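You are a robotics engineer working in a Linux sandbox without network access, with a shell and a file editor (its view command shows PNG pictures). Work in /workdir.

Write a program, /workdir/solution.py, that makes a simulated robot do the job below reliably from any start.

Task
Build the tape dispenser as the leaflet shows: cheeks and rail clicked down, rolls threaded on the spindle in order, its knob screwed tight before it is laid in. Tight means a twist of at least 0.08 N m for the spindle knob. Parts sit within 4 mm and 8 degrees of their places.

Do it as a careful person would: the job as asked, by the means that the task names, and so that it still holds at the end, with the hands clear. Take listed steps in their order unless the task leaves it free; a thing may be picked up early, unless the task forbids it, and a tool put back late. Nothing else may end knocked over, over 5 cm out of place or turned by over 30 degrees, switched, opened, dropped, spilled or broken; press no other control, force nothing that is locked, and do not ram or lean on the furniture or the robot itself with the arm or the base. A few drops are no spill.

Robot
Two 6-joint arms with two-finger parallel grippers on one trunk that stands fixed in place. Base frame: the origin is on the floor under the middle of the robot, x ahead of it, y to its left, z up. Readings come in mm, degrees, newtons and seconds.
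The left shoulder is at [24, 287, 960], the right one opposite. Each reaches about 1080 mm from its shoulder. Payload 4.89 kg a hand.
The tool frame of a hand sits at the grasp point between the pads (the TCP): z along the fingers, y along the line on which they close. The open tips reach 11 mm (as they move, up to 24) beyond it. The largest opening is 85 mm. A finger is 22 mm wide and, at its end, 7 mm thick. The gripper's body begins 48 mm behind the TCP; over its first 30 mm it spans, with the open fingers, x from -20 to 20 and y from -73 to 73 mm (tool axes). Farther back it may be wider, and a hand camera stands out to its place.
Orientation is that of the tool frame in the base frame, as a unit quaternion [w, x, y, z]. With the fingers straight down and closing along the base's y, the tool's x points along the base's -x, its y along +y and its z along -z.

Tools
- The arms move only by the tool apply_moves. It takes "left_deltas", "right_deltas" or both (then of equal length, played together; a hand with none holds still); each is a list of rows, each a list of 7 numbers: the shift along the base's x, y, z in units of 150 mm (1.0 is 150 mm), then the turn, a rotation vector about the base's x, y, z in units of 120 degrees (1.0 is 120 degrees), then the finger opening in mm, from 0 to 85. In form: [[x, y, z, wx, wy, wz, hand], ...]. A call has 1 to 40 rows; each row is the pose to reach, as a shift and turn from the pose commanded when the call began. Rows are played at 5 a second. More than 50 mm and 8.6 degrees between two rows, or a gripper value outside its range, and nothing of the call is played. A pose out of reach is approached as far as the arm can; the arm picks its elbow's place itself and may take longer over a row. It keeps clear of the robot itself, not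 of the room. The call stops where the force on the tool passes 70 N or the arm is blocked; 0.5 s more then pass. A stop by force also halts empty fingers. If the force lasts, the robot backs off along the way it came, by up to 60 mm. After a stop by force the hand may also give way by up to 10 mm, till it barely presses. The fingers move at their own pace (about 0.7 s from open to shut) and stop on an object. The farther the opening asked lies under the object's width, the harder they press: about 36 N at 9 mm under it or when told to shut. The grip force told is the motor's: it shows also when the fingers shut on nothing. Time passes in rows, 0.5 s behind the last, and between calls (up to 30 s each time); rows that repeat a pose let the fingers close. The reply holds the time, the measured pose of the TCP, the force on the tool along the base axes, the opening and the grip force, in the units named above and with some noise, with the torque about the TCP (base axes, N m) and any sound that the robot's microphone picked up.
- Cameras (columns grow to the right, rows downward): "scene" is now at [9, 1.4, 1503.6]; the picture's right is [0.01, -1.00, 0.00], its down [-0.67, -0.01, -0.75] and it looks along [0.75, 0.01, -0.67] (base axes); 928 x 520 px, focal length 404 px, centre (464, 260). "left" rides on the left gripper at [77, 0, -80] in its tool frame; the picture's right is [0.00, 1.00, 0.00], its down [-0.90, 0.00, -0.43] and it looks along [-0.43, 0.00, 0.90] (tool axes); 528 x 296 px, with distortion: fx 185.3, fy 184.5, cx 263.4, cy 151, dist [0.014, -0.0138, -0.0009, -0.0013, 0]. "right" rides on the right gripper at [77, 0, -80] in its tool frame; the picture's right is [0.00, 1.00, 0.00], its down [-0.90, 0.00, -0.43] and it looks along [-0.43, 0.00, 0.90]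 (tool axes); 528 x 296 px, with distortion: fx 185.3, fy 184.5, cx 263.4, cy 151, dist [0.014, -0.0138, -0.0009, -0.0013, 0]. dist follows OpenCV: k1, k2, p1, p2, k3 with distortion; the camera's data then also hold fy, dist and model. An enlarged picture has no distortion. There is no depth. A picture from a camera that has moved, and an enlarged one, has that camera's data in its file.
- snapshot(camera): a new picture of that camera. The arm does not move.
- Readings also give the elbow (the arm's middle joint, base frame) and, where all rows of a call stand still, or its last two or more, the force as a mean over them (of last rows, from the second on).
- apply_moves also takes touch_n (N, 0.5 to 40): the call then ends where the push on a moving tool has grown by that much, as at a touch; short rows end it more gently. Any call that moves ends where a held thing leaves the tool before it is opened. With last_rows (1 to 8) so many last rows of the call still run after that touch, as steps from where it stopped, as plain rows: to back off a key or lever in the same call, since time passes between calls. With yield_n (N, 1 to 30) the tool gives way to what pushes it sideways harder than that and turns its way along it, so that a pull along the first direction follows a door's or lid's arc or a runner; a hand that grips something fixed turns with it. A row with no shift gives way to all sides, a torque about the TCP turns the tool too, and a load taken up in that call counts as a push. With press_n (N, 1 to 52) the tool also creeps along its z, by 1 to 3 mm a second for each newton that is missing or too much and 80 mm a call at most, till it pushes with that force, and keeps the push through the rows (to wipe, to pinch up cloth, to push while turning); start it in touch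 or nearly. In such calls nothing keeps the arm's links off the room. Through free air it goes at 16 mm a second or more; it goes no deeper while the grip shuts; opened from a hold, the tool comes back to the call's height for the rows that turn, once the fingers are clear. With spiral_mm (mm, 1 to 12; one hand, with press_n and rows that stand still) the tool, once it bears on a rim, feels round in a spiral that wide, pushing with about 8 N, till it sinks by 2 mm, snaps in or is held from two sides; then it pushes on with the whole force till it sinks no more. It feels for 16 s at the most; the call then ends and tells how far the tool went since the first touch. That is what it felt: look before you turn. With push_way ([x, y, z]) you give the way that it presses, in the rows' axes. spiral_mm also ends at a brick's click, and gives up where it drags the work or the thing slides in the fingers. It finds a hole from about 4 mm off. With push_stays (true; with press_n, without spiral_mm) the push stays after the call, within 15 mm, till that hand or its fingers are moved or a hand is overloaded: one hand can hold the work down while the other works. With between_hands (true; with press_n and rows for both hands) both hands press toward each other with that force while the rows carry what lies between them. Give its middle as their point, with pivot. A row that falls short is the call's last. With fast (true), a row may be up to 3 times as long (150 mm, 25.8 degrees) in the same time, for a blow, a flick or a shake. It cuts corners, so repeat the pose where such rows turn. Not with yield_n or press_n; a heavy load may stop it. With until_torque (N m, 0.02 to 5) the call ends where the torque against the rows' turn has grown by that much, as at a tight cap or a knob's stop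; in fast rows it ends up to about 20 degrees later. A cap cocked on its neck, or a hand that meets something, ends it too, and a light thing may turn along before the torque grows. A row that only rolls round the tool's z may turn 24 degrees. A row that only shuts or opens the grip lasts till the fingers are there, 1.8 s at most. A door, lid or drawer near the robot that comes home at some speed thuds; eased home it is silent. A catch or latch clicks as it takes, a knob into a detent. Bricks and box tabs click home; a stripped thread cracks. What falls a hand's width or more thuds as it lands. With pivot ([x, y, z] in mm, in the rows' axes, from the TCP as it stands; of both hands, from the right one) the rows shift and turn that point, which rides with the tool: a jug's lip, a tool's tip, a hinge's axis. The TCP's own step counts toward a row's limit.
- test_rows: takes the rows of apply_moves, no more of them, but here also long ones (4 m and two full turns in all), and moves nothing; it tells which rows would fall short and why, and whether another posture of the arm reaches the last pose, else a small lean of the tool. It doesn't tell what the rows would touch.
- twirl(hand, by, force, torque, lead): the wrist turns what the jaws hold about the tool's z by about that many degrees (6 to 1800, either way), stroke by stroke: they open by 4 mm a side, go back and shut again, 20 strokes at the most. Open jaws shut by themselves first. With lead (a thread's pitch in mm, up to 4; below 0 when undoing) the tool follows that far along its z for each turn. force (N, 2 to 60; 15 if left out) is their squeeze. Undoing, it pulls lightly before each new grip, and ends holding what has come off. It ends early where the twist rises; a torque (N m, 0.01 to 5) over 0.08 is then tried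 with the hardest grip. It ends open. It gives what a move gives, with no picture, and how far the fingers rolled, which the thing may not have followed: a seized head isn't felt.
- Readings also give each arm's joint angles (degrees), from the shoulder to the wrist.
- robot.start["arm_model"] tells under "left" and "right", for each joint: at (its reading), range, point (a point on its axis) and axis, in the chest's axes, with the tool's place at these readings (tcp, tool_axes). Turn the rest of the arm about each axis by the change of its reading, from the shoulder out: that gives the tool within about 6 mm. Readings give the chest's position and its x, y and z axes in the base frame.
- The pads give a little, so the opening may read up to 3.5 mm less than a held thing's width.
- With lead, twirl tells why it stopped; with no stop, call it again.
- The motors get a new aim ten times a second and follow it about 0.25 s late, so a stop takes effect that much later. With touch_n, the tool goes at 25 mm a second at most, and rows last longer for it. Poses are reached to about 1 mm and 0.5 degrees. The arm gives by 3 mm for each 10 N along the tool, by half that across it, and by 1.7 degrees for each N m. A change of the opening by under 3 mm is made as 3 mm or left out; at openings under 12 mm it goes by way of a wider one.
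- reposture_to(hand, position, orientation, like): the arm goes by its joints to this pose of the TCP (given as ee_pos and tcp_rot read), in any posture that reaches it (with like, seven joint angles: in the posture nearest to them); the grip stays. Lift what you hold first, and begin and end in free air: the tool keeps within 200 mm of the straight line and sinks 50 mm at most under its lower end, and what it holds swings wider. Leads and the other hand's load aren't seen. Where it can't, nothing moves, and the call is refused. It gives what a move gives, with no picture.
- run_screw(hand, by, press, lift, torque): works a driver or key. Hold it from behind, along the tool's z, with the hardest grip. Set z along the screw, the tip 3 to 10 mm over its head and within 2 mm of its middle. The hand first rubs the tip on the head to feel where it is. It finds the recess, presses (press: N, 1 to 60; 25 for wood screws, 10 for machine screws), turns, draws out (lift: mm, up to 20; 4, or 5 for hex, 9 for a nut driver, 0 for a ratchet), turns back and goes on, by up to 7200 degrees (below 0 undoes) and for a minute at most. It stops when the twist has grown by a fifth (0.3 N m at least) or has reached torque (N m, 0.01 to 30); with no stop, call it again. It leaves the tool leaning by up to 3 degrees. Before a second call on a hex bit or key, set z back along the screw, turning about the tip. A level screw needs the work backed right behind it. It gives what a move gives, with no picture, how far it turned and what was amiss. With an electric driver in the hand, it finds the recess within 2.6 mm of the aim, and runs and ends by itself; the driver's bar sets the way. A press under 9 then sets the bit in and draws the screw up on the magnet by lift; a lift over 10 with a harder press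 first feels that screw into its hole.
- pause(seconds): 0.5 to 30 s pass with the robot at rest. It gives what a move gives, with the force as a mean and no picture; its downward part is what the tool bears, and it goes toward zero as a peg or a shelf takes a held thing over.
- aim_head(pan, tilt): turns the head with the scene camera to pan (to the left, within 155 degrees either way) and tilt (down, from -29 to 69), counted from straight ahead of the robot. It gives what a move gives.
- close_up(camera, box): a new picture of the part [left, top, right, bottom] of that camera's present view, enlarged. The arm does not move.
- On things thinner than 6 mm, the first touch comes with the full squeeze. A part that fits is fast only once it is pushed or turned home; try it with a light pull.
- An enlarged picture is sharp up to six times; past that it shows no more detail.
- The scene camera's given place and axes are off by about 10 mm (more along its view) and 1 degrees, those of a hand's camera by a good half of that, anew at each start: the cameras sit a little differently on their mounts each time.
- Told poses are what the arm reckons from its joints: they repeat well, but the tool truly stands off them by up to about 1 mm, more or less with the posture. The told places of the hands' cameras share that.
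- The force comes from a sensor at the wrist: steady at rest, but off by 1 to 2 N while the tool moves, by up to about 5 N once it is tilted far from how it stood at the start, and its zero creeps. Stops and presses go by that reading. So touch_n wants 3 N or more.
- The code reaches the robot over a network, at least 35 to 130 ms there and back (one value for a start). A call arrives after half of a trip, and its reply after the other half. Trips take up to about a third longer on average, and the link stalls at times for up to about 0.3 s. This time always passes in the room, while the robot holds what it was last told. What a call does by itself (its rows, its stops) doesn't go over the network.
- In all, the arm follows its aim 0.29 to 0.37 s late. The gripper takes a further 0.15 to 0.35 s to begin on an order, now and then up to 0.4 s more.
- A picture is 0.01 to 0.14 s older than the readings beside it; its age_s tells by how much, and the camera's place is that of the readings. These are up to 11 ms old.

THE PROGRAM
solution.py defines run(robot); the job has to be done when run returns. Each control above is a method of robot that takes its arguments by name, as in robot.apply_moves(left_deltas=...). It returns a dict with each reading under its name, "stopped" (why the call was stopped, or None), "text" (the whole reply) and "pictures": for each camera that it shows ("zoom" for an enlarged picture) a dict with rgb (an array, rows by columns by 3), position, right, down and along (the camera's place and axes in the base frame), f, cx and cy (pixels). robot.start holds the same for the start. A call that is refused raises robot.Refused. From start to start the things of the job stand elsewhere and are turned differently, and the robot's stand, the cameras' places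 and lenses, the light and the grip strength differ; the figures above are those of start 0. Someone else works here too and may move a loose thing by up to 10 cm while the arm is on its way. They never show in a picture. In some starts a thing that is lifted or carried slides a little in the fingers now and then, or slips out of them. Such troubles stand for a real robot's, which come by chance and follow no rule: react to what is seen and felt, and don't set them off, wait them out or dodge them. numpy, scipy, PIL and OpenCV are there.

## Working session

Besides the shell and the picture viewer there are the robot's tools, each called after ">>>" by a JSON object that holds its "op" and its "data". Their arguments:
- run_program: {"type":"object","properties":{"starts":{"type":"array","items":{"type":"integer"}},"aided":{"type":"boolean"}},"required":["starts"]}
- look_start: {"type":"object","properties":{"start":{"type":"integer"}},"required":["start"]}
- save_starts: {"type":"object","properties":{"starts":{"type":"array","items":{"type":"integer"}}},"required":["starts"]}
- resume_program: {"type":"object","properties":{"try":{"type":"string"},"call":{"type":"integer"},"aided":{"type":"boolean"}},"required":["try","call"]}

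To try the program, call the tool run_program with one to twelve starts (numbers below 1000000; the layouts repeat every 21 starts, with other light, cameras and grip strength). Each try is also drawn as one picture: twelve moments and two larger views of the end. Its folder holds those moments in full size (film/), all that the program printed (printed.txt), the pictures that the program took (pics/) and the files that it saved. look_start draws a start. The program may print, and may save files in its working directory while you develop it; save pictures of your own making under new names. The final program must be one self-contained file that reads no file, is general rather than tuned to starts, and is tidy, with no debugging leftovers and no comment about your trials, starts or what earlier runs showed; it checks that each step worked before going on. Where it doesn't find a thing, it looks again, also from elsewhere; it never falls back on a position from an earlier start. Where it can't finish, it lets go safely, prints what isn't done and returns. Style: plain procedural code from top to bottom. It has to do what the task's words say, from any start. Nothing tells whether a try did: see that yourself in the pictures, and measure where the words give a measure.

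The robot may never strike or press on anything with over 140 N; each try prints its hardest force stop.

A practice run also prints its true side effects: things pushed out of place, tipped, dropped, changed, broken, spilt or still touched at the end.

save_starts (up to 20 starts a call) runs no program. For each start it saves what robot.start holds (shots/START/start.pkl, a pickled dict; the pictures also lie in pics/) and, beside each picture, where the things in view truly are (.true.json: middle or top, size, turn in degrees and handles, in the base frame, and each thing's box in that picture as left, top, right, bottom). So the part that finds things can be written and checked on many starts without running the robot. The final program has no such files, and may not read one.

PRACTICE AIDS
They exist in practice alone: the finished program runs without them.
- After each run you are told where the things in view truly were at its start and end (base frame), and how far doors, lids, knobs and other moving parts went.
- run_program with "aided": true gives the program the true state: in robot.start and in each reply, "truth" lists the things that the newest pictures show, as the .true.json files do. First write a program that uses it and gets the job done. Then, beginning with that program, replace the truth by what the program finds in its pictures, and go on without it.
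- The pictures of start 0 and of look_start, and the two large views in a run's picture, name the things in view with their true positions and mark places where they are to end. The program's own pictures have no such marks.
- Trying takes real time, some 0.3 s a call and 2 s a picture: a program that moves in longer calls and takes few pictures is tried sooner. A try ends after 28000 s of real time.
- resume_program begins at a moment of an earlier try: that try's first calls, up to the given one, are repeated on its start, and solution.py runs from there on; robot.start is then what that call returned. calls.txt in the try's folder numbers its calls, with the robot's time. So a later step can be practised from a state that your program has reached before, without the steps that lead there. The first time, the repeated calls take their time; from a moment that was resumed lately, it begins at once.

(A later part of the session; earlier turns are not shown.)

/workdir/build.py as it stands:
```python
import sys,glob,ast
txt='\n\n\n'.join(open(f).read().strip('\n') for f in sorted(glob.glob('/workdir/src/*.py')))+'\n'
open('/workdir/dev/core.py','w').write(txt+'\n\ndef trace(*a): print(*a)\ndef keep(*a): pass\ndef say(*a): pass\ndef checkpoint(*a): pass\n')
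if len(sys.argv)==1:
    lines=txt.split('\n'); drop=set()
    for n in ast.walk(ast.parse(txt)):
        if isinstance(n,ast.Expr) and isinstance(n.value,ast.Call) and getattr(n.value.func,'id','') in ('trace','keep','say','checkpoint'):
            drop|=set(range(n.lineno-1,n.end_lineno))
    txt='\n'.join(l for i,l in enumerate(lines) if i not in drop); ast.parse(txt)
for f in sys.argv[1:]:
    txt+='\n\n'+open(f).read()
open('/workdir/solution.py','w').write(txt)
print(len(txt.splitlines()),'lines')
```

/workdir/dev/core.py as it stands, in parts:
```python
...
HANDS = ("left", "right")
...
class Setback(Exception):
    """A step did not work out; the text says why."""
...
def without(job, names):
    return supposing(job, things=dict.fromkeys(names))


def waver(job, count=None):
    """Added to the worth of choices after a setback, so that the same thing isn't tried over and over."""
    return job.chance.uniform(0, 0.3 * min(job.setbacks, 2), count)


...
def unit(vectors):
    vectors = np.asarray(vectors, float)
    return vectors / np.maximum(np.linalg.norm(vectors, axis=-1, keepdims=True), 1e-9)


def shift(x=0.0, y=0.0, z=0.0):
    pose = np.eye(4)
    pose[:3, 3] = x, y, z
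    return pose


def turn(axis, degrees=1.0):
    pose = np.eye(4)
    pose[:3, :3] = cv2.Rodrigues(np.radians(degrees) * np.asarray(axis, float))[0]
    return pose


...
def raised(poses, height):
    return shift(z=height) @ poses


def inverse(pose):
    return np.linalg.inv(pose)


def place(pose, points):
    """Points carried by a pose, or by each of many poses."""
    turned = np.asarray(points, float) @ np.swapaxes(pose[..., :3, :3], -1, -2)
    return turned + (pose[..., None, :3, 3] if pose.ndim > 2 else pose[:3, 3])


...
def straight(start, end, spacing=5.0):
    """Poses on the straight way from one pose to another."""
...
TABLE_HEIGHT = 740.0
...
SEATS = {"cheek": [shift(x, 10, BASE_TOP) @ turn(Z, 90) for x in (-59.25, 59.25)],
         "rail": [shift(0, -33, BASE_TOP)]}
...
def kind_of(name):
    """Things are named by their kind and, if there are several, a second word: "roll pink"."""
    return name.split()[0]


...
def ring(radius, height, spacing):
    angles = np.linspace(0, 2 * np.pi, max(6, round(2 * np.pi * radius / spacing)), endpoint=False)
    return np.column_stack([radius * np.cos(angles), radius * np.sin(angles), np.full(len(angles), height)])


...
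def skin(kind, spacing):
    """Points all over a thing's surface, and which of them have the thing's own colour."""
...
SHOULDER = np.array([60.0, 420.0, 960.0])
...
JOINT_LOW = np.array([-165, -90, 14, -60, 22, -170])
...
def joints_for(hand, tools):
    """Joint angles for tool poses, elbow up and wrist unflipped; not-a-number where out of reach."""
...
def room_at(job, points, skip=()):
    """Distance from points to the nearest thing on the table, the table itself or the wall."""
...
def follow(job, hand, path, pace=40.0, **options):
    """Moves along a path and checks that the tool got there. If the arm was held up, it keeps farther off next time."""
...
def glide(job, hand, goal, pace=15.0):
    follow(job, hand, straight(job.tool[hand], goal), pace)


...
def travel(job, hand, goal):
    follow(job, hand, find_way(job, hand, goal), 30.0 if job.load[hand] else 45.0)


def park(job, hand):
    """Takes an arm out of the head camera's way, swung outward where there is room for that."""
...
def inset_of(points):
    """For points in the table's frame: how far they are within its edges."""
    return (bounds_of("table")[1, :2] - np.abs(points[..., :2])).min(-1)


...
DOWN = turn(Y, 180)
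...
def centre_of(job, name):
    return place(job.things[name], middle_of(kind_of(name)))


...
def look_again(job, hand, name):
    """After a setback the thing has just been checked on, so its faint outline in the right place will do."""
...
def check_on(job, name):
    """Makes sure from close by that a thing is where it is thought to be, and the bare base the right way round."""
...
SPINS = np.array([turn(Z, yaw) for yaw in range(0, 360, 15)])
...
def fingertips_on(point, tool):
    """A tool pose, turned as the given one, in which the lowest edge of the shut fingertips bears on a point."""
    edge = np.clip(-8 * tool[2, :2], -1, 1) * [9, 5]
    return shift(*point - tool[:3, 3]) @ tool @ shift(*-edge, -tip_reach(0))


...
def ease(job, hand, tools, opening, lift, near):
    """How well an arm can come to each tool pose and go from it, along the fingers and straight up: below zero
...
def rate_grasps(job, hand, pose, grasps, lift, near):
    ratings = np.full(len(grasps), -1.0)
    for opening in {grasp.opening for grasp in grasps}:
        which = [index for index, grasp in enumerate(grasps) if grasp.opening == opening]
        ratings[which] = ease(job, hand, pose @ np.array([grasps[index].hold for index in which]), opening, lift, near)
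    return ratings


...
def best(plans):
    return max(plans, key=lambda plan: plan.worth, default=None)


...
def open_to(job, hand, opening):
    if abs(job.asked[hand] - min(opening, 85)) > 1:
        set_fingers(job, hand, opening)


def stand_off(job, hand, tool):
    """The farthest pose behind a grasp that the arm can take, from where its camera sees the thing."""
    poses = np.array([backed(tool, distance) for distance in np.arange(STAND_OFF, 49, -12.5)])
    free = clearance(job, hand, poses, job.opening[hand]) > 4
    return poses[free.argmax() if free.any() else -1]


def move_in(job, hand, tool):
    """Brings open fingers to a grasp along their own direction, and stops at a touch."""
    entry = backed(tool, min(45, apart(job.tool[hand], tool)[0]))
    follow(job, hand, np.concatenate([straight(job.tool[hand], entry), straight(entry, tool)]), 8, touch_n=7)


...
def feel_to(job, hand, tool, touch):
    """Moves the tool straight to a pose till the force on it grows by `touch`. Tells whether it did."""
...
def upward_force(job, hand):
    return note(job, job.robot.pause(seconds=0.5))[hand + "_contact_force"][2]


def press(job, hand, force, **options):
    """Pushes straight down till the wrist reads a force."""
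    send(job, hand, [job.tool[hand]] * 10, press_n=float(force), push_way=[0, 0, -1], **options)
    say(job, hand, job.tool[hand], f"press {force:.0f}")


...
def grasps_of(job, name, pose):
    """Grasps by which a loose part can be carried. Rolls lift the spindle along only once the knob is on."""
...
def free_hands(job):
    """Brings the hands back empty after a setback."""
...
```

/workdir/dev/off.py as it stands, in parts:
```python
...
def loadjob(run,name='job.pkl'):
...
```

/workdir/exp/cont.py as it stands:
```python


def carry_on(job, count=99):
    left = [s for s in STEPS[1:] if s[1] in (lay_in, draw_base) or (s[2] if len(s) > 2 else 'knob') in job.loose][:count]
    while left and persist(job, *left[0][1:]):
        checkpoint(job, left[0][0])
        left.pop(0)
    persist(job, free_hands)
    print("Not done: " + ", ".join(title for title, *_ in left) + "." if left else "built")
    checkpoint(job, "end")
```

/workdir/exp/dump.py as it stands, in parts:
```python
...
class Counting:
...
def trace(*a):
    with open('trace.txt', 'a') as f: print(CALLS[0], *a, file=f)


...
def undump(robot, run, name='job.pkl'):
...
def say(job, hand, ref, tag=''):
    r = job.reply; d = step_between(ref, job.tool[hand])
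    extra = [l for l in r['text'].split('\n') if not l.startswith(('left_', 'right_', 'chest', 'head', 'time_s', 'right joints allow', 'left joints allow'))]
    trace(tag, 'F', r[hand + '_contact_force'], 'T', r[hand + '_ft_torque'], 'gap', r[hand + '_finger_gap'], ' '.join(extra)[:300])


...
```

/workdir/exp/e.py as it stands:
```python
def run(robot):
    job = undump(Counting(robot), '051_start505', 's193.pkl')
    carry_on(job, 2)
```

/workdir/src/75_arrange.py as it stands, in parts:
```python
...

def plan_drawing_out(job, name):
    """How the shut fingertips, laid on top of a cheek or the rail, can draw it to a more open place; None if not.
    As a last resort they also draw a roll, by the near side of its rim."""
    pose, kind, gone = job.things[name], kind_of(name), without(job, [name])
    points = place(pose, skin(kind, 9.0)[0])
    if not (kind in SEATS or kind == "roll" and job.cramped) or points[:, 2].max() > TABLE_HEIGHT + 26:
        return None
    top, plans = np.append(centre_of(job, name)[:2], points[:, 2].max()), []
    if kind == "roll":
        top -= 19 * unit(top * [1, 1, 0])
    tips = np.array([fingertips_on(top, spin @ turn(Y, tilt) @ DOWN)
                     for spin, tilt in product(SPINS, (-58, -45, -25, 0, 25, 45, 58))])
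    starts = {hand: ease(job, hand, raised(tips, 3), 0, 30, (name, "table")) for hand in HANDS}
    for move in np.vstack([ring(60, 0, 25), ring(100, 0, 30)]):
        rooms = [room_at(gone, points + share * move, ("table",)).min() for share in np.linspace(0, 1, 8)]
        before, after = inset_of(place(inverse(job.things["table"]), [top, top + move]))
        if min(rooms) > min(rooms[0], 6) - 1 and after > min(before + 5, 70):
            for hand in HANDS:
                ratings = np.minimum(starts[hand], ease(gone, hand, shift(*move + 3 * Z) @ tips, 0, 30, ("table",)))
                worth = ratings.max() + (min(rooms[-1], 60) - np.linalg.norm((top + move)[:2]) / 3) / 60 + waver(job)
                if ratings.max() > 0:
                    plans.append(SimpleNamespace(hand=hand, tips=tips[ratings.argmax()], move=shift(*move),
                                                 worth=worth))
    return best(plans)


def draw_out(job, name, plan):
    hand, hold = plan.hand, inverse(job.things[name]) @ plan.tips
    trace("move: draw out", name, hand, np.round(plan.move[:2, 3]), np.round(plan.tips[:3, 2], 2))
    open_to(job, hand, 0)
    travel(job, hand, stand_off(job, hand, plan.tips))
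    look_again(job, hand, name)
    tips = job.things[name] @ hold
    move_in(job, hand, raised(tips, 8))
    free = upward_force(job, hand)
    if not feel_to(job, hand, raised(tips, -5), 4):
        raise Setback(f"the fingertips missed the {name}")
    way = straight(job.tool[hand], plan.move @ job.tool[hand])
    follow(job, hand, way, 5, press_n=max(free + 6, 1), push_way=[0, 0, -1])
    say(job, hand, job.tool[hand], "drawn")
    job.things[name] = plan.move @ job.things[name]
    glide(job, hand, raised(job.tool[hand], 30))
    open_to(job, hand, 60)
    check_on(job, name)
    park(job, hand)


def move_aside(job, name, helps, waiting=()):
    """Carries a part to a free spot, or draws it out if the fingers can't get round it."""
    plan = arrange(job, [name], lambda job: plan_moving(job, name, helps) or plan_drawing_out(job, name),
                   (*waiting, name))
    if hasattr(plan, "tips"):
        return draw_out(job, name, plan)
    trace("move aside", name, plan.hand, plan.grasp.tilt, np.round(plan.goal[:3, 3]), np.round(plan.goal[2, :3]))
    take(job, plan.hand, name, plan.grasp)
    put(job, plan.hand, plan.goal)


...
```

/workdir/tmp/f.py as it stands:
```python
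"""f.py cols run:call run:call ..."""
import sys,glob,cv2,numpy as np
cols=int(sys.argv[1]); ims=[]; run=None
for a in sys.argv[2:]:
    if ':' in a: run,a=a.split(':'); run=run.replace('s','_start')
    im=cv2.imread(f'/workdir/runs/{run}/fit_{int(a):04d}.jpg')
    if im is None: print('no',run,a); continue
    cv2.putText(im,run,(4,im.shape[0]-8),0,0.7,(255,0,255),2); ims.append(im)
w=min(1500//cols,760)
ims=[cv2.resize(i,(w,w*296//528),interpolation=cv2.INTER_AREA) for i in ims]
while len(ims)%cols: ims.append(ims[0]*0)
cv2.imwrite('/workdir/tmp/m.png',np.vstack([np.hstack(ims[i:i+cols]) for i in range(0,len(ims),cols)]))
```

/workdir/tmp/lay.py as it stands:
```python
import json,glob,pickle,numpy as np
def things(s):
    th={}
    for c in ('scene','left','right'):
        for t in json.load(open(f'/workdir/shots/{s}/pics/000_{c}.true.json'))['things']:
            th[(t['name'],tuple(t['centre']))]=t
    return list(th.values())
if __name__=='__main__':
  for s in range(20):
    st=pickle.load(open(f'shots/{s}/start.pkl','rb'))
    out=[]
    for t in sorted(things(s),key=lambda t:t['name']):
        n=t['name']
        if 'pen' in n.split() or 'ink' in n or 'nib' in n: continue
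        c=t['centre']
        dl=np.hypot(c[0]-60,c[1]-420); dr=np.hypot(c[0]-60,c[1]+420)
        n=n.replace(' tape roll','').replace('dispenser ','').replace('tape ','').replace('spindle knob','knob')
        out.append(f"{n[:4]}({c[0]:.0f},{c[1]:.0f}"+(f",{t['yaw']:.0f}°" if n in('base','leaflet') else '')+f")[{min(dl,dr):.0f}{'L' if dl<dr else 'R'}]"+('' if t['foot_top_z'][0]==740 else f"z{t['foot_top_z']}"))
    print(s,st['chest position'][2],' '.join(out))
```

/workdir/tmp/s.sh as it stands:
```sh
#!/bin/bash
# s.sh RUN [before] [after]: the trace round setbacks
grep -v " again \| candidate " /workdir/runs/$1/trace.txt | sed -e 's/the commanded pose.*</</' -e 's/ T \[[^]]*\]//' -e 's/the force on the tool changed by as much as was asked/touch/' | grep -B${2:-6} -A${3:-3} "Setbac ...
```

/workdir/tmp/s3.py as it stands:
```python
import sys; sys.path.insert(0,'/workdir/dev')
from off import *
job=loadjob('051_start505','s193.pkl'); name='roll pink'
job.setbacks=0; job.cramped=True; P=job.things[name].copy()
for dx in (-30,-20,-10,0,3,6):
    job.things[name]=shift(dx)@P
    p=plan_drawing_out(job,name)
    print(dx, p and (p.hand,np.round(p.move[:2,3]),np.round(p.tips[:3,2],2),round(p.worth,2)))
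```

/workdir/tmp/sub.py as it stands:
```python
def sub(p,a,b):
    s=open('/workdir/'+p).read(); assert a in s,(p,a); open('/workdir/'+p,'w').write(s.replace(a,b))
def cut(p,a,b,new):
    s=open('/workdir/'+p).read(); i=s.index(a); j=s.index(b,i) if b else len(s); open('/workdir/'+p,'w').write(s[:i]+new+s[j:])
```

View /workdir/tmp/m.png

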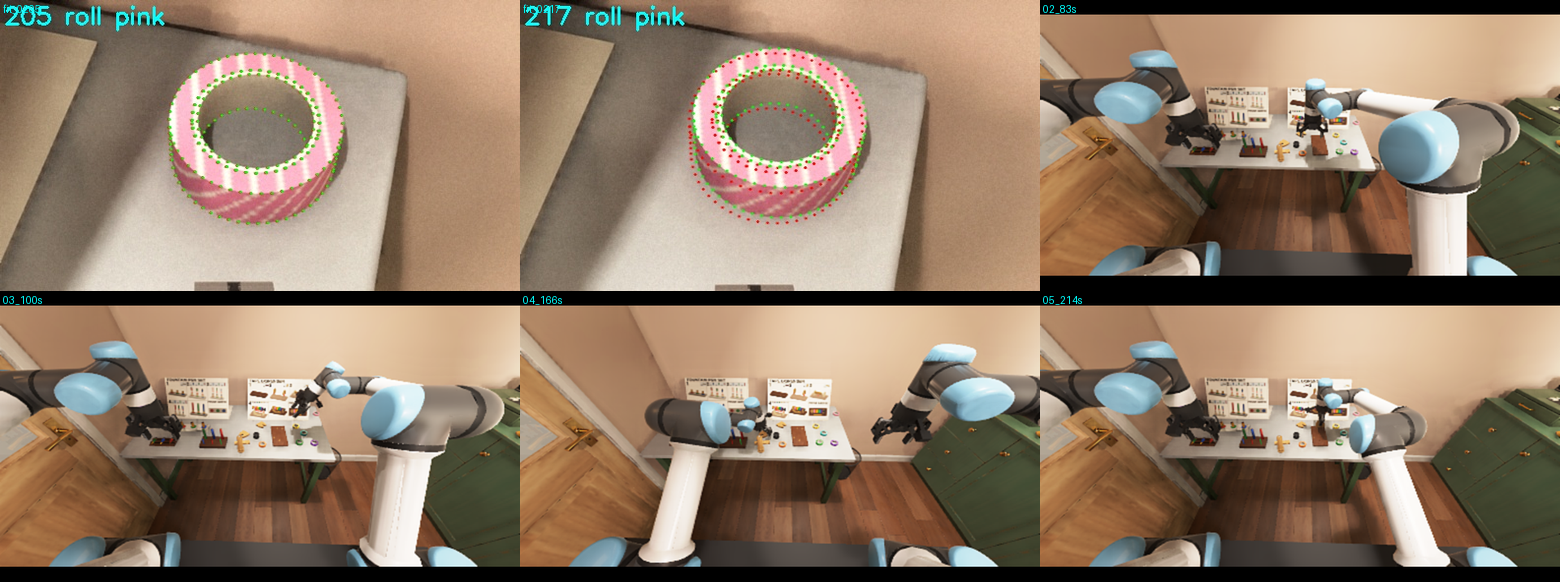

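```bash
cd /workdir && cat > tmp/p1.py <<'EOF'
from sub import *
sub('src/75_arrange.py','''        top -= 19 * unit(top * [1, 1, 0])
''','''        top[:2] -= 15 * unit(top[:2] - np.copysign(SHOULDER[:2], top[:2]))
''')
sub('src/75_arrange.py','''    way = straight(job.tool[hand], plan.move @ job.tool[hand])
''','''    say(job, hand, job.tool[hand], f"touched {np.round(job.tool[hand][:3, 3] - tips[:3, 3], 1)}")
    press(job, hand, max(free + 6, 1))
    way = straight(job.tool[hand], plan.move @ job.tool[hand])
''')
EOF
cd tmp && python p1.py && cd .. && python build.py exp/dump.py exp/cont.py exp/e.py && python tmp/s3.py
```

```text
2522 lines
-30 ('right', array([-99.,  15.]), array([ 0.68,  0.18, -0.71]), np.float64(-4.84))
-20 ('right', array([-99.,  15.]), array([ 0.68,  0.18, -0.71]), np.float64(-5.23))
-10 ('right', array([-99.,  15.]), array([ 0.82,  0.22, -0.53]), np.float64(-5.47))
0 ('right', array([-99.,  15.]), array([ 0.82,  0.22, -0.53]), np.float64(-5.66))
3 None
6 None
```

>>> {"op": "resume_program", "data": {"try": "051_start505", "call": 193}}

```text
start 505: the program ran to its end; ended at 1209 s after 183 calls; force stops 0; side effects: none; picture: runs/053_start505/film.png
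truly, at the start (base frame, mm): dispenser base middle [803.0, -89.0, 755.0], turned -177.0 degrees; tape spindle middle [669.0, 133.0, 809.0], turned 91.0 degrees; pink tape roll middle [1075.0, -372.0, 747.0], turned 62.0 degrees; orange tape roll middle [722.0, 12.0, 747.0], turned 148.0 degrees; yellow tape roll middle [913.0, -207.0, 747.0], turned 4.0 degrees; green tape roll middle [748.0, -208.0, 747.0], turned -80.0 degrees; teal tape roll middle [838.0, -247.0, 747.0], turned -91.0 degrees; purple tape roll middle [745.0, -295.0, 747.0], turned -4.0 degrees; dispenser cheek middle [815.0, 131.0, 747.0], turned 132.0 degrees; dispenser cheek middle [922.0, 21.0, 747.0], turned -141.0 degrees; tape rail middle [735.0, 132.0, 747.0], turned 100.0 degrees; spindle knob middle [797.0, 51.0, 756.0], turned 112.0 degrees; red pen barrel middle [755.0, 250.0, 805.0], turned 180.0 degrees; blue pen barrel middle [755.0, 300.0, 805.0], turned 180.0 degrees; green pen barrel middle [755.0, 350.0, 805.0], turned 180.0 degrees; green ink cartridge middle [705.0, 250.0, 775.0], turned 180.0 degrees
truly, at the end (base frame, mm): dispenser base middle [792.0, -88.0, 755.0], turned -178.0 degrees; tape spindle middle [669.0, 133.0, 809.0], turned 91.0 degrees; pink tape roll middle [1128.0, -348.0, 762.0], turned 102.0 degrees; orange tape roll middle [722.0, 12.0, 747.0], turned 148.0 degrees; yellow tape roll middle [913.0, -207.0, 747.0], turned 4.0 degrees; green tape roll middle [748.0, -208.0, 747.0], turned -80.0 degrees; teal tape roll middle [838.0, -247.0, 747.0], turned -91.0 degrees; purple tape roll middle [745.0, -295.0, 747.0], turned -4.0 degrees; dispenser cheek middle [851.0, -96.0, 787.0], turned 2.0 degrees; dispenser cheek middle [733.0, -100.0,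 787.0], turned 2.0 degrees; tape rail middle [791.0, -55.0, 773.0], turned -178.0 degrees; spindle knob middle [797.0, 51.0, 756.0], turned 112.0 degrees; blue ink cartridge middle [705.0, 350.0, 775.0], turned 180.0 degrees; red ink cartridge middle [705.0, 300.0, 775.0], turned 180.0 degrees
Setback: the right arm fell short by 15 mm and 1 degrees.
Setback: the roll pink is nowhere to be seen.
Setback: the roll pink is nowhere to be seen.
Setback: the roll pink is nowhere to be seen.
Setback: the roll pink is nowhere to be seen.
Not done: thread roll pink on.
```

```bash
cd /workdir && grep -v " again \| candidate " runs/053_start505/trace.txt | cut -c1-220
```

```text
199 look base [ 0.4 -0.7] [0.67 0.8 ]
199 comfort 1.0
199 ===== have the base within reach robot time 553.3 cpu 5
202 move: draw out roll pink right [-99.  15.] [ 0.82  0.22 -0.53]
205 look roll pink [ 0.  -0.3] [0.69 0.8 ]
208 touched [ 0.3 -0.   0.8] F [-1.4, -1.1, 1.3] T [0.04, -0.07, 0.02] gap 0.0 stopped in row 5 (right hand): the force on the tool changed by as much as was asked; the commanded pose now lies on the row's line, as far a
209 press 6 F [-3.3, -1.4, 5.0] T [0.07, -0.08, 0.05] gap 0.0 
210 Setback the right arm fell short by 15 mm and 1 degrees < thread_roll arrange move_aside draw_out follow
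216 gone roll pink
260 found roll pink False 0.53
260 Setback the roll pink is nowhere to be seen < thread_roll arrange
301 found roll pink False 0.52
301 Setback the roll pink is nowhere to be seen < thread_roll arrange
336 found roll pink False 0.53
336 Setback the roll pink is nowhere to be seen < thread_roll arrange
375 found roll pink False 0.53
375 Setback the roll pink is nowhere to be seen < thread_roll arrange
376 ===== end robot time 1209.1 cpu 222
```

```bash
cd /workdir && grep -h " drawn " runs/*/trace.txt | cut -c1-120 | head -20; grep -l "draw out" runs/*/trace.txt | tr '\n' ' '; python - <<'EOF'
import sys; sys.path.insert(0,'/workdir/dev')
from off import *
job=loadjob('051_start505','s193.pkl'); name='roll pink'
job.setbacks=0; job.cramped=True; P=job.things[name].copy()
for dx in (-50,-40,-36,-32,-28,-24):
    job.things[name]=shift(dx)@P
    g=grasps_of(job,name,job.things[name]); r=rate_grasps(job,'right',job.things[name],g,30,(name,'table','base'))
    k=r.argmax(); print(dx,round(r.max(),2),g[k].tilt,np.round(g[k].hold[:3,3],1))
EOF
```

```text
51 drawn F [2.0, 1.7, -0.5] T [-0.11, 0.01, 0.03] gap 65.9 
54 drawn F [1.1, -1.1, 0.3] T [0.37, 0.06, -0.03] gap 66.0 
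51 drawn F [3.4, 0.1, 1.6] T [-0.21, -0.01, 0.01] gap 65.9 
71 drawn F [2.0, -2.0, 0.7] T [-0.4, 0.14, -0.03] gap 66.0 
53 drawn F [1.4, 0.3, 0.5] T [-0.1, -0.04, -0.01] gap 65.9 
108 drawn F [3.0, -0.9, 7.1] T [-0.04, -0.03, 0.0] gap 0.0 
81 drawn F [4.3, -1.5, 6.7] T [0.11, 0.1, -0.02] gap 0.0 
55 drawn F [0.0, 1.0, -0.8] T [-0.06, -0.11, 0.18] gap 65.9 
59 drawn F [4.2, -0.4, 0.3] T [0.15, 0.17, 0.05] gap 66.0 
39 drawn F [-0.5, 1.5, 0.0] T [-0.05, -0.14, 0.15] gap 65.9 
82 drawn F [3.5, -0.5, 6.5] T [-0.01, 0.0, -0.03] gap 0.0 
runs/035_start2/trace.txt runs/036_start23/trace.txt runs/039_start233/trace.txt runs/052_start505/trace.txt runs/053_start505/trace.txt -50 0.48 -60 [-8.1 -4.6 22.1]
-40 0.26 -45 [-8.7 -2.3 24.9]
-36 0.22 -45 [-8.7 -2.3 24.9]
-32 0.03 -45 [-8.7 -2.3 24.9]
-28 -0.16 -45 [-9.   0.  24.9]
-24 -0.05 -60 [-9.  -2.4 22.1]
```

```bash
cd /workdir && cat > tmp/p1.py <<'EOF'
from sub import *
cut('src/75_arrange.py','def plan_drawing_out','def move_aside','''def plan_drawing_out(job, name):
    """How the fingertips, laid on top of a cheek or the rail, can draw it to a more open place; None if not.
    As a last resort they also draw a roll, with a tip on each side of its rim."""
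    pose, kind, gone = job.things[name], kind_of(name), without(job, [name])
    points = place(pose, skin(kind, 9.0)[0])
    if not (kind in SEATS or kind == "roll" and job.cramped) or points[:, 2].max() > TABLE_HEIGHT + 26:
        return None
    top, plans = np.append(centre_of(job, name)[:2], points[:, 2].max()), []
    opening, short = (24, 8) if kind == "roll" else (0, 0)
    tips = np.array([fingertips_on(top - short * np.sign(-tilt) * spin[:3, 0], spin @ turn(Y, tilt) @ DOWN)
                     for spin, tilt in product(SPINS, (-58, -45, -25, 0, 25, 45, 58))])
    starts = {hand: ease(job, hand, raised(tips, 3), opening, 30, (name, "table")) for hand in HANDS}
    for move in np.vstack([ring(60, 0, 25), ring(100, 0, 30)]):
        rooms = [room_at(gone, points + share * move, ("table",)).min() for share in np.linspace(0, 1, 8)]
        before, after = inset_of(place(inverse(job.things["table"]), [top, top + move]))
        if min(rooms) > min(rooms[0], 6) - 1 and after > min(before + 5, 70):
            for hand in HANDS:
                ends = ease(gone, hand, shift(*move + 3 * Z) @ tips, opening, 30, ("table",))
                ratings = np.minimum(starts[hand], ends)
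                worth = ratings.max() + (min(rooms[-1], 60) - np.linalg.norm((top + move)[:2]) / 3) / 60 + waver(job)
                if ratings.max() > 0:
                    plans.append(SimpleNamespace(hand=hand, tips=tips[ratings.argmax()], move=shift(*move),
                                                 opening=opening, worth=worth))
    return best(plans)


def draw_out(job, name, plan):
    hand, hold = plan.hand, inverse(job.things[name]) @ plan.tips
    trace("move: draw out", name, hand, np.round(plan.move[:2, 3]), np.round(plan.tips[:3, 2], 2))
    open_to(job, hand, plan.opening)
    travel(job, hand, stand_off(job, hand, plan.tips))
    look_again(job, hand, name)
    tips = job.things[name] @ hold
    move_in(job, hand, raised(tips, 8))
    push = max(upward_force(job, hand) + 6, 1)
    if not feel_to(job, hand, raised(tips, -5), 4):
        raise Setback(f"the fingertips missed the {name}")
    press(job, hand, push)
    follow(job, hand, straight(job.tool[hand], plan.move @ job.tool[hand]), 5, press_n=push, push_way=[0, 0, -1])
    say(job, hand, job.tool[hand], "drawn")
    job.things[name] = plan.move @ job.things[name]
    glide(job, hand, raised(job.tool[hand], 30))
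    open_to(job, hand, 60)
    check_on(job, name)
    park(job, hand)


''')
EOF
cd tmp && python p1.py && cd .. && cat > exp/e.py <<'EOF'
def run(robot):
    JOINT_LOW[2] = 5
    job = undump(Counting(robot), '051_start505', 's193.pkl')
    carry_on(job, 2)
EOF
python build.py exp/dump.py exp/cont.py exp/e.py && cat > tmp/s3.py <<'EOF'
import sys; sys.path.insert(0,'/workdir/dev')
from off import *
job=loadjob('051_start505','s193.pkl'); name='roll pink'
job.setbacks=0; job.cramped=True; P=job.things[name].copy()
for low,dx in ((14,-30),(14,-10),(14,-7),(14,-5),(5,0)):
    job.things[name]=shift(dx)@P; JOINT_LOW[2]=low
    p=plan_drawing_out(job,name)
    print(dx, p and (p.hand,np.round(p.move[:2,3]),np.round(p.tips[:3,2],2),np.round(place(p.tips,[0,0,24.3])-centre_of(job,name),1),round(p.worth,2),np.round(joints_for('right',p.tips))))
EOF
python tmp/s3.py
```

```text
2521 lines
-30 ('right', array([-99.,  15.]), array([ 0.68,  0.18, -0.71]), array([-1.6, -0.4, 13.9]), np.float64(-5.15), array([[ -8.,  85.,  23., 150.,  74., -16.]]))
-10 ('right', array([-99.,  15.]), array([ 0.82,  0.22, -0.53]), array([-3.1, -0.8, 15.2]), np.float64(-5.54), array([[ -8.,  92.,  17., 164.,  70., 167.]]))
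-7 None
-5 None
0 None
```

```bash
cd /workdir && cat > exp/e.py <<'EOF'
def run(robot):
    global ease
    job = undump(Counting(robot), '051_start505', 's193.pkl')
    old = ease
    job.cramped = True
    for name, lo, hi in (('roll yellow', -0.6, 0), ('roll teal', -0.8, -0.6), ('roll purple', -1.1, -0.95)):
        ease = lambda job, hand, tools, *a: np.where((tools[:, 2, 2] > lo) & (tools[:, 2, 2] < hi), old(job, hand, tools, *a), -1)
        plan = plan_drawing_out(job, name)
        print(name, plan and (centre_of(job, name) + plan.move[:3, 3]).round())
        try:
            if plan: draw_out(job, name, plan)
        except Setback as s:
            print(s); free_hands(job)
EOF
python build.py exp/dump.py exp/cont.py exp/e.py
```

```text
2530 lines
```

>>> {"op": "resume_program", "data": {"try": "051_start505", "call": 193}}

```text
start 505: the program ran to its end; ended at 656 s after 37 calls; force stops 0; side effects: none; picture: runs/054_start505/film.png
truly, at the start (base frame, mm): dispenser base middle [803.0, -89.0, 755.0], turned -177.0 degrees; tape spindle middle [669.0, 133.0, 809.0], turned 91.0 degrees; pink tape roll middle [1075.0, -372.0, 747.0], turned 62.0 degrees; orange tape roll middle [722.0, 12.0, 747.0], turned 148.0 degrees; yellow tape roll middle [913.0, -207.0, 747.0], turned 4.0 degrees; green tape roll middle [748.0, -208.0, 747.0], turned -80.0 degrees; teal tape roll middle [838.0, -247.0, 747.0], turned -91.0 degrees; purple tape roll middle [745.0, -295.0, 747.0], turned -4.0 degrees; dispenser cheek middle [815.0, 131.0, 747.0], turned 132.0 degrees; dispenser cheek middle [922.0, 21.0, 747.0], turned -141.0 degrees; tape rail middle [735.0, 132.0, 747.0], turned 100.0 degrees; spindle knob middle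 [797.0, 51.0, 756.0], turned 112.0 degrees; red pen barrel middle [755.0, 250.0, 805.0], turned 180.0 degrees; blue pen barrel middle [755.0, 300.0, 805.0], turned 180.0 degrees; green pen barrel middle [755.0, 350.0, 805.0], turned 180.0 degrees; green ink cartridge middle [705.0, 250.0, 775.0], turned 180.0 degrees
truly, at the end (base frame, mm): dispenser base middle [792.0, -88.0, 755.0], turned -178.0 degrees; tape spindle middle [669.0, 133.0, 809.0], turned 91.0 degrees; pink tape roll middle [1155.0, -353.0, 747.0], turned 63.0 degrees; orange tape roll middle [722.0, 12.0, 747.0], turned 148.0 degrees; yellow tape roll middle [876.0, -190.0, 747.0], turned -2.0 degrees; green tape roll middle [748.0, -208.0, 747.0], turned -80.0 degrees; teal tape roll middle [848.0, -282.0, 747.0], turned -85.0 degrees; purple tape roll middle [711.0, -272.0, 747.0], turned -5.0 degrees; dispenser cheek middle [851.0, -96.0, 787.0], turned 2.0 degrees; dispenser cheek middle [733.0, -100.0, 787.0], turned 2.0 degrees; tape rail middle [791.0, -55.0, 773.0], turned -178.0 degrees; spindle knob middle [797.0, 51.0, 756.0], turned 112.0 degrees; blue ink cartridge middle [705.0, 350.0, 775.0], turned 180.0 degrees; red ink cartridge middle [705.0, 300.0, 775.0], turned 180.0 degrees
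roll yellow [ 867. -171.  748.]
roll teal [ 859. -305.  748.]
the right arm fell short by 11 mm and 0 degrees
roll purple [ 698. -261.  748.]
```

```bash
cd /workdir && grep -v " again \| candidate " runs/054_start505/trace.txt | cut -c1-160
```

```text
193 move: draw out roll yellow right [-49.  35.] [ 0.6   0.6  -0.53]
196 look roll yellow [-3.   0.4] [0.73 0.82]
200 press 6 F [-2.9, -1.6, 5.4] T [0.26, -0.2, -0.12] gap 23.6 
201 drawn F [-0.8, -2.1, 5.7] T [0.07, -0.29, -0.13] gap 24.0 
207 look roll yellow [15.5 11. ] [1. 1.]
207 move: draw out roll teal right [ 19. -57.] [ 0.71  0.   -0.71]
210 look roll teal [-3.3  0.8] [0.25 0.81]
214 press 6 F [-0.8, -0.6, 4.7] T [0.01, 0.0, 0.01] gap 23.6 
218 move: draw out roll purple right [-49.  35.] [ 0.  0. -1.]
220 look roll purple [-1.5  1.7] [0.77 0.81]
224 press 7 F [-1.7, 0.7, 7.1] T [-0.16, 0.07, -0.01] gap 23.6 
225 drawn F [2.6, -1.3, 7.0] T [-0.16, 0.02, 0.03] gap 24.0 
230 look roll purple [ -4.  -18.2] [1. 1.]
```

```bash
cd /workdir && cat > tmp/p1.py <<'EOF'
from sub import *
sub('src/75_arrange.py','''    opening, short = (24, 8) if kind == "roll" else (0, 0)
''','''    opening, short, lengths = (24, 8, [35]) if kind == "roll" else (0, 0, [60, 100])
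''')
sub('src/75_arrange.py','''    for move in np.vstack([ring(60, 0, 25), ring(100, 0, 30)]):
''','''    for move in np.vstack([ring(length, 0, length / 8 + 17.5) for length in lengths]):
''')
sub('src/75_arrange.py','''after > min(before + 5, 70)''','''after > min(before + 2, 70)''')
sub('src/75_arrange.py','''    As a last resort they also draw a roll, with a tip on each side of its rim."""''','''    As a last resort they also draw a roll a short way, with a tip on each side of its rim."""''')
EOF
cd tmp && python p1.py && cd .. && grep -n "def ring" -A5 src/*.py && python build.py exp/dump.py && python tmp/s3.py
```

```text
src/20_shapes.py:119:def ring(radius, height, spacing):
src/20_shapes.py-120-    angles = np.linspace(0, 2 * np.pi, max(6, round(2 * np.pi * radius / spacing)), endpoint=False)
src/20_shapes.py-121-    return np.column_stack([radius * np.cos(angles), radius * np.sin(angles), np.full(len(angles), height)])
src/20_shapes.py-122-
src/20_shapes.py-123-
src/20_shapes.py-124-@lru_cache(None)
2503 lines
-30 ('right', array([-28.,  21.]), array([ 0.73,  0.42, -0.53]), array([-2.8, -1.6, 15.2]), np.float64(-5.68), array([[-12.,  90.,  21., 160.,  55., -26.]]))
-10 None
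-7 None
-5 None
0 None
```

```bash
cd /workdir && cat > tmp/p1.py <<'EOF'
from sub import *
sub('src/75_arrange.py','''ring(length, 0, length / 8 + 17.5)''','''ring(length, 0, length / 3.5)''')
sub('src/75_arrange.py','''after > min(before + 2, 70)''','''after > min(before, 70)''')
EOF
cd tmp && python p1.py && cd .. && python build.py exp/dump.py && python tmp/s3.py
```

```text
2503 lines
-30 ('right', array([-35.,   0.]), array([ 0.68,  0.18, -0.71]), array([-1.6, -0.4, 13.9]), np.float64(-5.26), array([[ -8.,  85.,  23., 150.,  74., -16.]]))
-10 ('right', array([-35.,   0.]), array([ 0.82,  0.22, -0.53]), array([-3.1, -0.8, 15.2]), np.float64(-5.65), array([[ -8.,  92.,  17., 164.,  70., 167.]]))
-7 None
-5 None
0 None
```

>>> {"op": "run_program", "data": {"starts": [505,526,433]}}

```text
start 505: the program ran to its end; ended at 1196 s after 390 calls; force stops 0; side effects: none; picture: runs/055_start505/film.png
truly, at the start (base frame, mm): dispenser base middle [803.0, -89.0, 755.0], turned -177.0 degrees; tape spindle middle [669.0, 133.0, 809.0], turned 91.0 degrees; pink tape roll middle [1075.0, -372.0, 747.0], turned 62.0 degrees; orange tape roll middle [722.0, 12.0, 747.0], turned 148.0 degrees; yellow tape roll middle [913.0, -207.0, 747.0], turned 4.0 degrees; green tape roll middle [748.0, -208.0, 747.0], turned -80.0 degrees; teal tape roll middle [838.0, -247.0, 747.0], turned -91.0 degrees; purple tape roll middle [745.0, -295.0, 747.0], turned -4.0 degrees; dispenser cheek middle [815.0, 131.0, 747.0], turned 132.0 degrees; dispenser cheek middle [922.0, 21.0, 747.0], turned -141.0 degrees; tape rail middle [735.0, 132.0, 747.0], turned 100.0 degrees; spindle knob middle [797.0, 51.0, 756.0], turned 112.0 degrees; red pen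 barrel middle [755.0, 250.0, 805.0], turned 180.0 degrees; blue pen barrel middle [755.0, 300.0, 805.0], turned 180.0 degrees; green pen barrel middle [755.0, 350.0, 805.0], turned 180.0 degrees; green ink cartridge middle [705.0, 250.0, 775.0], turned 180.0 degrees
truly, at the end (base frame, mm): dispenser base middle [803.0, -88.0, 755.0], turned -177.0 degrees; tape spindle middle [815.0, -97.0, 797.0], turned 93.0 degrees; pink tape roll middle [843.0, -96.0, 796.0], turned 92.0 degrees; orange tape roll middle [828.0, -97.0, 796.0], turned 91.0 degrees; yellow tape roll middle [812.0, -97.0, 796.0], turned 92.0 degrees; green tape roll middle [797.0, -98.0, 796.0], turned -88.0 degrees; teal tape roll middle [780.0, -98.0, 796.0], turned -88.0 degrees; purple tape roll middle [765.0, -99.0, 796.0], turned 92.0 degrees; dispenser cheek middle [862.0, -95.0, 787.0], turned 3.0 degrees; dispenser cheek middle [744.0, -101.0, 787.0], turned 3.0 degrees; tape rail middle [801.0, -55.0, 773.0], turned -177.0 degrees; spindle knob middle [741.0, -100.0, 797.0], turned -87.0 degrees; blue ink cartridge middle [705.0, 350.0, 775.0], turned 180.0 degrees
Setback: the roll yellow is not where it was.
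Setback: the spindle is not where it was.
The tape dispenser is built.

start 526: the program ran to its end; ended at 1017 s after 348 calls; force stops 0; side effects: none; picture: runs/055_start526/film.png
truly, at the start (base frame, mm): dispenser base middle [803.0, -89.0, 755.0], turned -177.0 degrees; tape spindle middle [669.0, 133.0, 809.0], turned 91.0 degrees; pink tape roll middle [1075.0, -372.0, 747.0], turned 62.0 degrees; orange tape roll middle [722.0, 12.0, 747.0], turned 148.0 degrees; yellow tape roll middle [913.0, -207.0, 747.0], turned 4.0 degrees; green tape roll middle [748.0, -208.0, 747.0], turned -80.0 degrees; teal tape roll middle [838.0, -247.0, 747.0], turned -91.0 degrees; purple tape roll middle [745.0, -295.0, 747.0], turned -4.0 degrees; dispenser cheek middle [815.0, 131.0, 747.0], turned 132.0 degrees; dispenser cheek middle [922.0, 21.0, 747.0], turned -141.0 degrees; tape rail middle [735.0, 132.0, 747.0], turned 100.0 degrees; spindle knob middle [797.0, 51.0, 756.0], turned 112.0 degrees; red pen barrel middle [755.0, 250.0, 805.0], turned 180.0 degrees; green ink cartridge middle [705.0, 250.0, 775.0], turned 180.0 degrees; blue pen barrel middle [755.0, 300.0, 805.0], turned 180.0 degrees; red ink cartridge middle [705.0, 300.0, 775.0], turned 180.0 degrees
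truly, at the end (base frame, mm): dispenser base middle [803.0, -89.0, 755.0], turned -177.0 degrees; tape spindle middle [815.0, -98.0, 797.0], turned 93.0 degrees; pink tape roll middle [843.0, -96.0, 796.0], turned 93.0 degrees; orange tape roll middle [828.0, -97.0, 796.0], turned -86.0 degrees; yellow tape roll middle [810.0, -99.0, 796.0], turned 93.0 degrees; green tape roll middle [795.0, -99.0, 796.0], turned -88.0 degrees; teal tape roll middle [780.0, -100.0, 796.0], turned 93.0 degrees; purple tape roll middle [765.0, -101.0, 796.0], turned 93.0 degrees; dispenser cheek middle [862.0, -96.0, 787.0], turned 3.0 degrees; dispenser cheek middle [744.0, -102.0, 787.0], turned 3.0 degrees; tape rail middle [801.0, -56.0, 773.0], turned -177.0 degrees; spindle knob middle [741.0, -103.0, 797.0], turned -87.0 degrees; blue ink cartridge middle [705.0, 350.0, 775.0], turned 180.0 degrees
The tape dispenser is built.

start 433: the program ran to its end; ended at 1256 s after 415 calls; force stops 0; side effects: none; picture: runs/055_start433/film.png
truly, at the start (base frame, mm): dispenser base middle [636.0, 66.0, 755.0], turned 46.0 degrees; tape spindle middle [450.0, 129.0, 809.0], turned 138.0 degrees; pink tape roll middle [517.0, -110.0, 747.0], turned -50.0 degrees; orange tape roll middle [366.0, -72.0, 747.0], turned 88.0 degrees; yellow tape roll middle [408.0, -140.0, 747.0], turned 48.0 degrees; green tape roll middle [320.0, -13.0, 747.0], turned -156.0 degrees; teal tape roll middle [536.0, -228.0, 747.0], turned 60.0 degrees; purple tape roll middle [788.0, 173.0, 747.0], turned -16.0 degrees; dispenser cheek middle [470.0, 37.0, 747.0], turned -145.0 degrees; dispenser cheek middle [571.0, 223.0, 747.0], turned 127.0 degrees; tape rail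 middle [670.0, 236.0, 747.0], turned 45.0 degrees; spindle knob middle [441.0, -42.0, 756.0], turned -135.0 degrees; red pen barrel middle [781.0, 350.0, 805.0], turned 135.0 degrees; leaflet middle [768.0, -97.0, 873.0], turned -135.0 degrees; blue pen barrel middle [817.0, 385.0, 805.0], turned 135.0 degrees; green ink cartridge middle [746.0, 385.0, 775.0], turned 135.0 degrees
truly, at the end (base frame, mm): dispenser base middle [636.0, 67.0, 755.0], turned 46.0 degrees; tape spindle middle [621.0, 66.0, 797.0], turned -44.0 degrees; pink tape roll middle [601.0, 46.0, 796.0], turned 136.0 degrees; orange tape roll middle [611.0, 57.0, 796.0], turned -44.0 degrees; yellow tape roll middle [622.0, 68.0, 796.0], turned 136.0 degrees; green tape roll middle [633.0, 79.0, 796.0], turned -44.0 degrees; teal tape roll middle [645.0, 91.0, 796.0], turned -44.0 degrees; purple tape roll middle [655.0, 102.0, 796.0], turned 136.0 degrees; dispenser cheek middle [670.0, 116.0, 787.0], turned -134.0 degrees; dispenser cheek middle [588.0, 32.0, 787.0], turned -134.0 degrees; tape rail middle [660.0, 44.0, 773.0], turned 46.0 degrees; spindle knob middle [672.0, 119.0, 797.0], turned -44.0 degrees
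Setback: the roll orange caught on the barrel.
The tape dispenser is built.
```

```bash
cd /workdir && for r in 055_start505 055_start526 055_start433; do echo == $r; grep -v " again " runs/$r/trace.txt | sed -n '1,/within reach/p' | cut -c1-130 | grep -v "^6 .* 0.[3-9].$"; done; bash tmp/s.sh 055_start505 7 5; bash tmp/s.sh 055_start433 7 8
```

```text
== 055_start505
6 base 0.30/0.19
6 spindle 0.42/0.28
6 cheek one 0.44/0.34
6 cheek two 0.46/0.33
6 rail 0.37/0.13
6 knob 0.37/0.27
6 roll pink 0.32/0.26
6 roll orange 0.47/0.33
6 roll yellow 0.36/0.27
6 roll green 0.49/0.36
6 roll teal 0.41/0.30
6 roll purple 0.47/0.35
25 45
25 41
30 candidate base 1.15 0.46 0.41 [803. -89. 756.] [0. 0. 1.]
30 candidate base 1.15 0.4 0.35 [803. -90. 756.] [0. 0. 1.]
31 found base [803. -89. 740.] 0.16
32 found rail [724. 132. 747.] 0.53
33 ===== find the parts robot time 152.3 cpu 74
39 look base [-0.2 -0.2] [0.67 0.8 ]
39 comfort 1.0
39 ===== have the base within reach robot time 163.9 cpu 77
== 055_start526
6 base 0.45/0.11
6 spindle 0.48/0.35
6 cheek one 0.54/0.49
6 cheek two 0.53/0.46
6 rail 0.55/0.45
6 knob 0.53/0.40
6 roll pink 0.42/0.30
6 roll orange 0.54/0.34
6 roll yellow 0.45/0.30
6 roll green 0.62/0.48
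6 roll teal 0.49/0.36
6 roll purple 0.58/0.44
26 41
26 41
36 candidate base 1.15 0.34 0.3 [803. -89. 756.] [0. 0. 1.]
36 candidate base 1.15 0.29 0.26 [803. -89. 756.] [0. 0. 1.]
37 found base [803. -89. 740.] 0.1
38 ===== find the parts robot time 167.1 cpu 74
44 look base [-2.7 -0.1] [0.69 0.81]
44 comfort 1.0
44 ===== have the base within reach robot time 176.9 cpu 76
== 055_start433
6 base 0.56/0.42
6 spindle 0.47/0.31
6 cheek one 0.51/0.24
6 cheek two 0.43/0.13
6 rail 0.71/0.39
6 knob 0.59/0.37
6 roll pink 0.45/0.30
6 roll orange 0.30/0.13
6 roll yellow 0.43/0.32
6 roll green 0.47/0.42
6 roll teal 0.52/0.36
6 roll purple 0.57/0.46
26 52
26 51
32 candidate cheek two 1.15 0.41 0.34 [470.  36. 747.] [0. 1. 0.]
32 candidate cheek two 1.15 0.29 0.16 [468.  36. 747.] [0. 1. 0.]
32 candidate cheek two 1.15 0.21 0.06 [486. 115. 766.] [ 0.  0. -1.]
32 candidate cheek two 1.0 0.45 0.31 [470.  39. 756.] [ 0.01  1.   -0.04]
32 candidate cheek two 1.0 0.43 0.31 [469.  36. 748.] [0.11 0.99 0.05]
32 candidate cheek two 1.0 0.45 0.32 [470.  39. 756.] [-0.01 -1.   -0.04]
32 candidate cheek two 1.0 0.42 0.31 [469.  36. 748.] [-0.11 -0.99  0.05]
32 candidate cheek two 1.0 0.42 0.31 [469.  36. 748.] [0.11 0.99 0.05]
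32 candidate cheek two 1.0 0.42 0.31 [469.  36. 748.] [-0.11 -0.99  0.06]
33 found cheek two [488.  54. 747.] 0.54
38 candidate roll orange 1.15 0.2 0.08 [1074.  470.  762.] [0. 1. 0.]
38 candidate roll orange 1.15 0.19 0.05 [1023.  418.  762.] [0. 1. 0.]
38 candidate roll orange 1.0 0.4 0.14 [965. 545. 798.] [0.97 0.17 0.16]
38 candidate roll orange 1.0 0.48 0.3 [991. 559. 750.] [0.15 0.97 0.17]
38 candidate roll orange 1.0 0.37 0.1 [1035.  600.  742.] [-0.84  0.54  0.03]
38 candidate roll orange 1.0 0.38 0.21 [992. 558. 743.] [-0.93 -0.32  0.16]
38 candidate roll orange 1.0 0.52 0.2 [965. 542. 792.] [-0.93 -0.32  0.17]
38 candidate roll orange 1.0 0.42 0.13 [993. 579. 801.] [ 0.98  0.18 -0.04]
42 candidate roll orange 1.15 0.35 0.15 [461. 110. 762.] [0. 1. 0.]
42 candidate roll orange 1.0 0.53 0.0 [508. 286. 792.] [0.65 0.65 0.39]
42 candidate roll orange 1.0 0.45 0.0 [469. 260. 765.] [-0.78  0.56  0.29]
42 candidate roll orange 1.0 0.64 0.0 [375. 181. 769.] [0.34 0.93 0.11]
42 candidate roll orange 1.0 0.49 0.0 [499. 287. 768.] [-0.2  0.9  0.4]
42 candidate roll orange 1.0 0.37 0.0 [431. 204. 773.] [ 0.28 -0.96  0.04]
42 candidate roll orange 1.0 0.65 0.0 [428. 206. 793.] [-0.77 -0.64 -0.04]
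46 candidate roll orange 1.15 0.35 0.11 [730.  97. 762.] [0. 1. 0.]
46 candidate roll orange 1.0 0.48 0.15 [709. 101. 796.] [-0.9  -0.32  0.28]
46 candidate roll orange 1.0 0.53 0.21 [709.  79. 753.] [0.99 0.16 0.03]
46 candidate roll orange 1.0 0.4 0.17 [702. 114. 808.] [-0.13  0.88  0.47]
46 candidate roll orange 1.0 0.53 0.22 [706.  76. 753.] [0.14 0.99 0.03]
46 candidate roll orange 1.0 0.4 0.17 [703. 114. 801.] [ 0.74 -0.49  0.47]
46 candidate roll orange 1.0 0.38 0.16 [703. 114. 801.] [-0.09 -0.9   0.42]
51 candidate roll orange 1.15 0.38 0.24 [365. -72. 748.] [0. 0. 1.]
51 candidate roll orange 1.0 0.4 0.21 [365. -72. 747.] [0.05 0.03 1.  ]
51 candidate roll orange 1.0 0.4 0.21 [365. -72. 747.] [ 0.02 -0.06  1.  ]
51 candidate roll orange 1.0 0.4 0.2 [365. -72. 747.] [ 0.05 -0.03  1.  ]
51 candidate roll orange 1.0 0.4 0.21 [365. -72. 747.] [-0.05  0.02  1.  ]
51 candidate roll orange 1.0 0.4 0.21 [365. -72. 747.] [-0.02  0.06  1.  ]
51 candidate roll orange 1.0 0.4 0.21 [365. -72. 747.] [ 0.05 -0.03  1.  ]
52 found roll orange [365. -72. 740.] 0.31
53 ===== find the parts robot time 248.2 cpu 131
59 look base [-0.3 -0.9] [0.76 0.8 ]
59 comfort 1.0
59 ===== have the base within reach robot time 257.6 cpu 134
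196 look roll orange [1.  0.4] [0.79 0.8 ]
200 in hand roll orange right 0.67 44.0 [ 0.8  0.9 -0.8 -0.4]
201 look spindle [ 0.7 -0.3] [0.8 0.8]
205 touch True 0.9
207 ===== thread roll orange on robot time 528.5 cpu 102
211 roll yellow right 15 0.95
213 look roll yellow [-0.5 -0.2] [0.79 0.8 ]
215 Setback the roll yellow is not where it was < thread_roll take reach_for look_again find_in
226 found roll yellow [ 823. -191.  740.] 0.32
227 roll yellow right 30 1.13
229 look roll yellow [-1.  -0.2] [0.8 0.8]
231 look roll yellow [ 0.6 -0.4] [0.79 0.8 ]
235 in hand roll yellow right 0.64 44.0 [ 0.6  0.  -0.9 -0.3]
--
330 twirl F [-0.5, 0.0, -0.7] gap 52.0 fingers rolled: 870.0 strokes: 6
331 twirl F [-0.6, -0.5, -0.1] gap 52.4 fingers rolled: 900.0 strokes: 6
332 twirl F [-0.7, -0.5, 0.1] gap 52.4 fingers rolled: 384.0 strokes: 5 stopped: the twist at the wrist rose to the torque asked for
340 ===== screw the knob tight robot time 998.8 cpu 147
345 cradle [[36.5, -237.6, 181.2], [-82.0, -237.6, 62.7]]
345 lay in right 45 0.85
347 look spindle [-2.  -0.9] [0.78 0.81]
349 Setback the spindle is not where it was < lay_in take reach_for look_again find_in
361 found spindle [670. 133. 740.] 0.39
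362 cradle [[36.5, -236.7, 180.8], [-82.0, -236.7, 62.3]]
362 lay in right -45 1.14
364 look spindle [-1.8 -0.4] [0.14 0.8 ]
366 look spindle [-1.2  0.1] [0.01 0.8 ]
211 ===== thread roll pink on robot time 613.8 cpu 161
215 roll orange right -45 0.69
218 look roll orange [ 2.1 -0.3] [0.18 0.8 ]
220 look roll orange [18.5 -0.9] [0.01 0.82]
224 in hand roll orange right 0.59 42.8 [ 0.5  0.7 -0.4  4.4]
225 look spindle [-3.1  2.2] [0.6  0.84]
229 touch True 54.6
231 Setback the roll orange caught on the barrel < thread_roll
248 found roll orange [449. 129. 787.] 0.29
249 ===== thread roll orange on robot time 716.8 cpu 191
252 roll yellow right 45 0.88
255 look roll yellow [ 0.2 -1.1] [0.77 0.8 ]
257 look roll yellow [-0.7  0.2] [0.8 0.8]
261 in hand roll yellow right 0.4 42.8 [-0.6 -0.5  0.6  0.7]
262 look spindle [-1.4  0.1] [0.8 0.8]
266 touch True -0.7
```

```bash
cd /workdir && python tmp/f.py 3 055s505:347 055s505:349 055s505:366 055s433:220 055s433:224 055s433:225; grep "^34[789] " runs/055_start505/trace.txt | cut -c1-150; grep "^22[0-9] " runs/055_start433/trace.txt | cut -c1-150
```

```text
347 again spindle right 0.55 0.39
347 look spindle [-2.  -0.9] [0.78 0.81]
349 again spindle right 0.29 0.09
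349 Setback the spindle is not where it was < lay_in take reach_for look_again find_in
220 again roll orange right 0.5 0.36
220 look roll orange [18.5 -0.9] [0.01 0.82]
224 in hand roll orange right 0.59 42.8 [ 0.5  0.7 -0.4  4.4]
225 again spindle right 0.46 0.33
225 look spindle [-3.1  2.2] [0.6  0.84]
229 touch True 54.6
```

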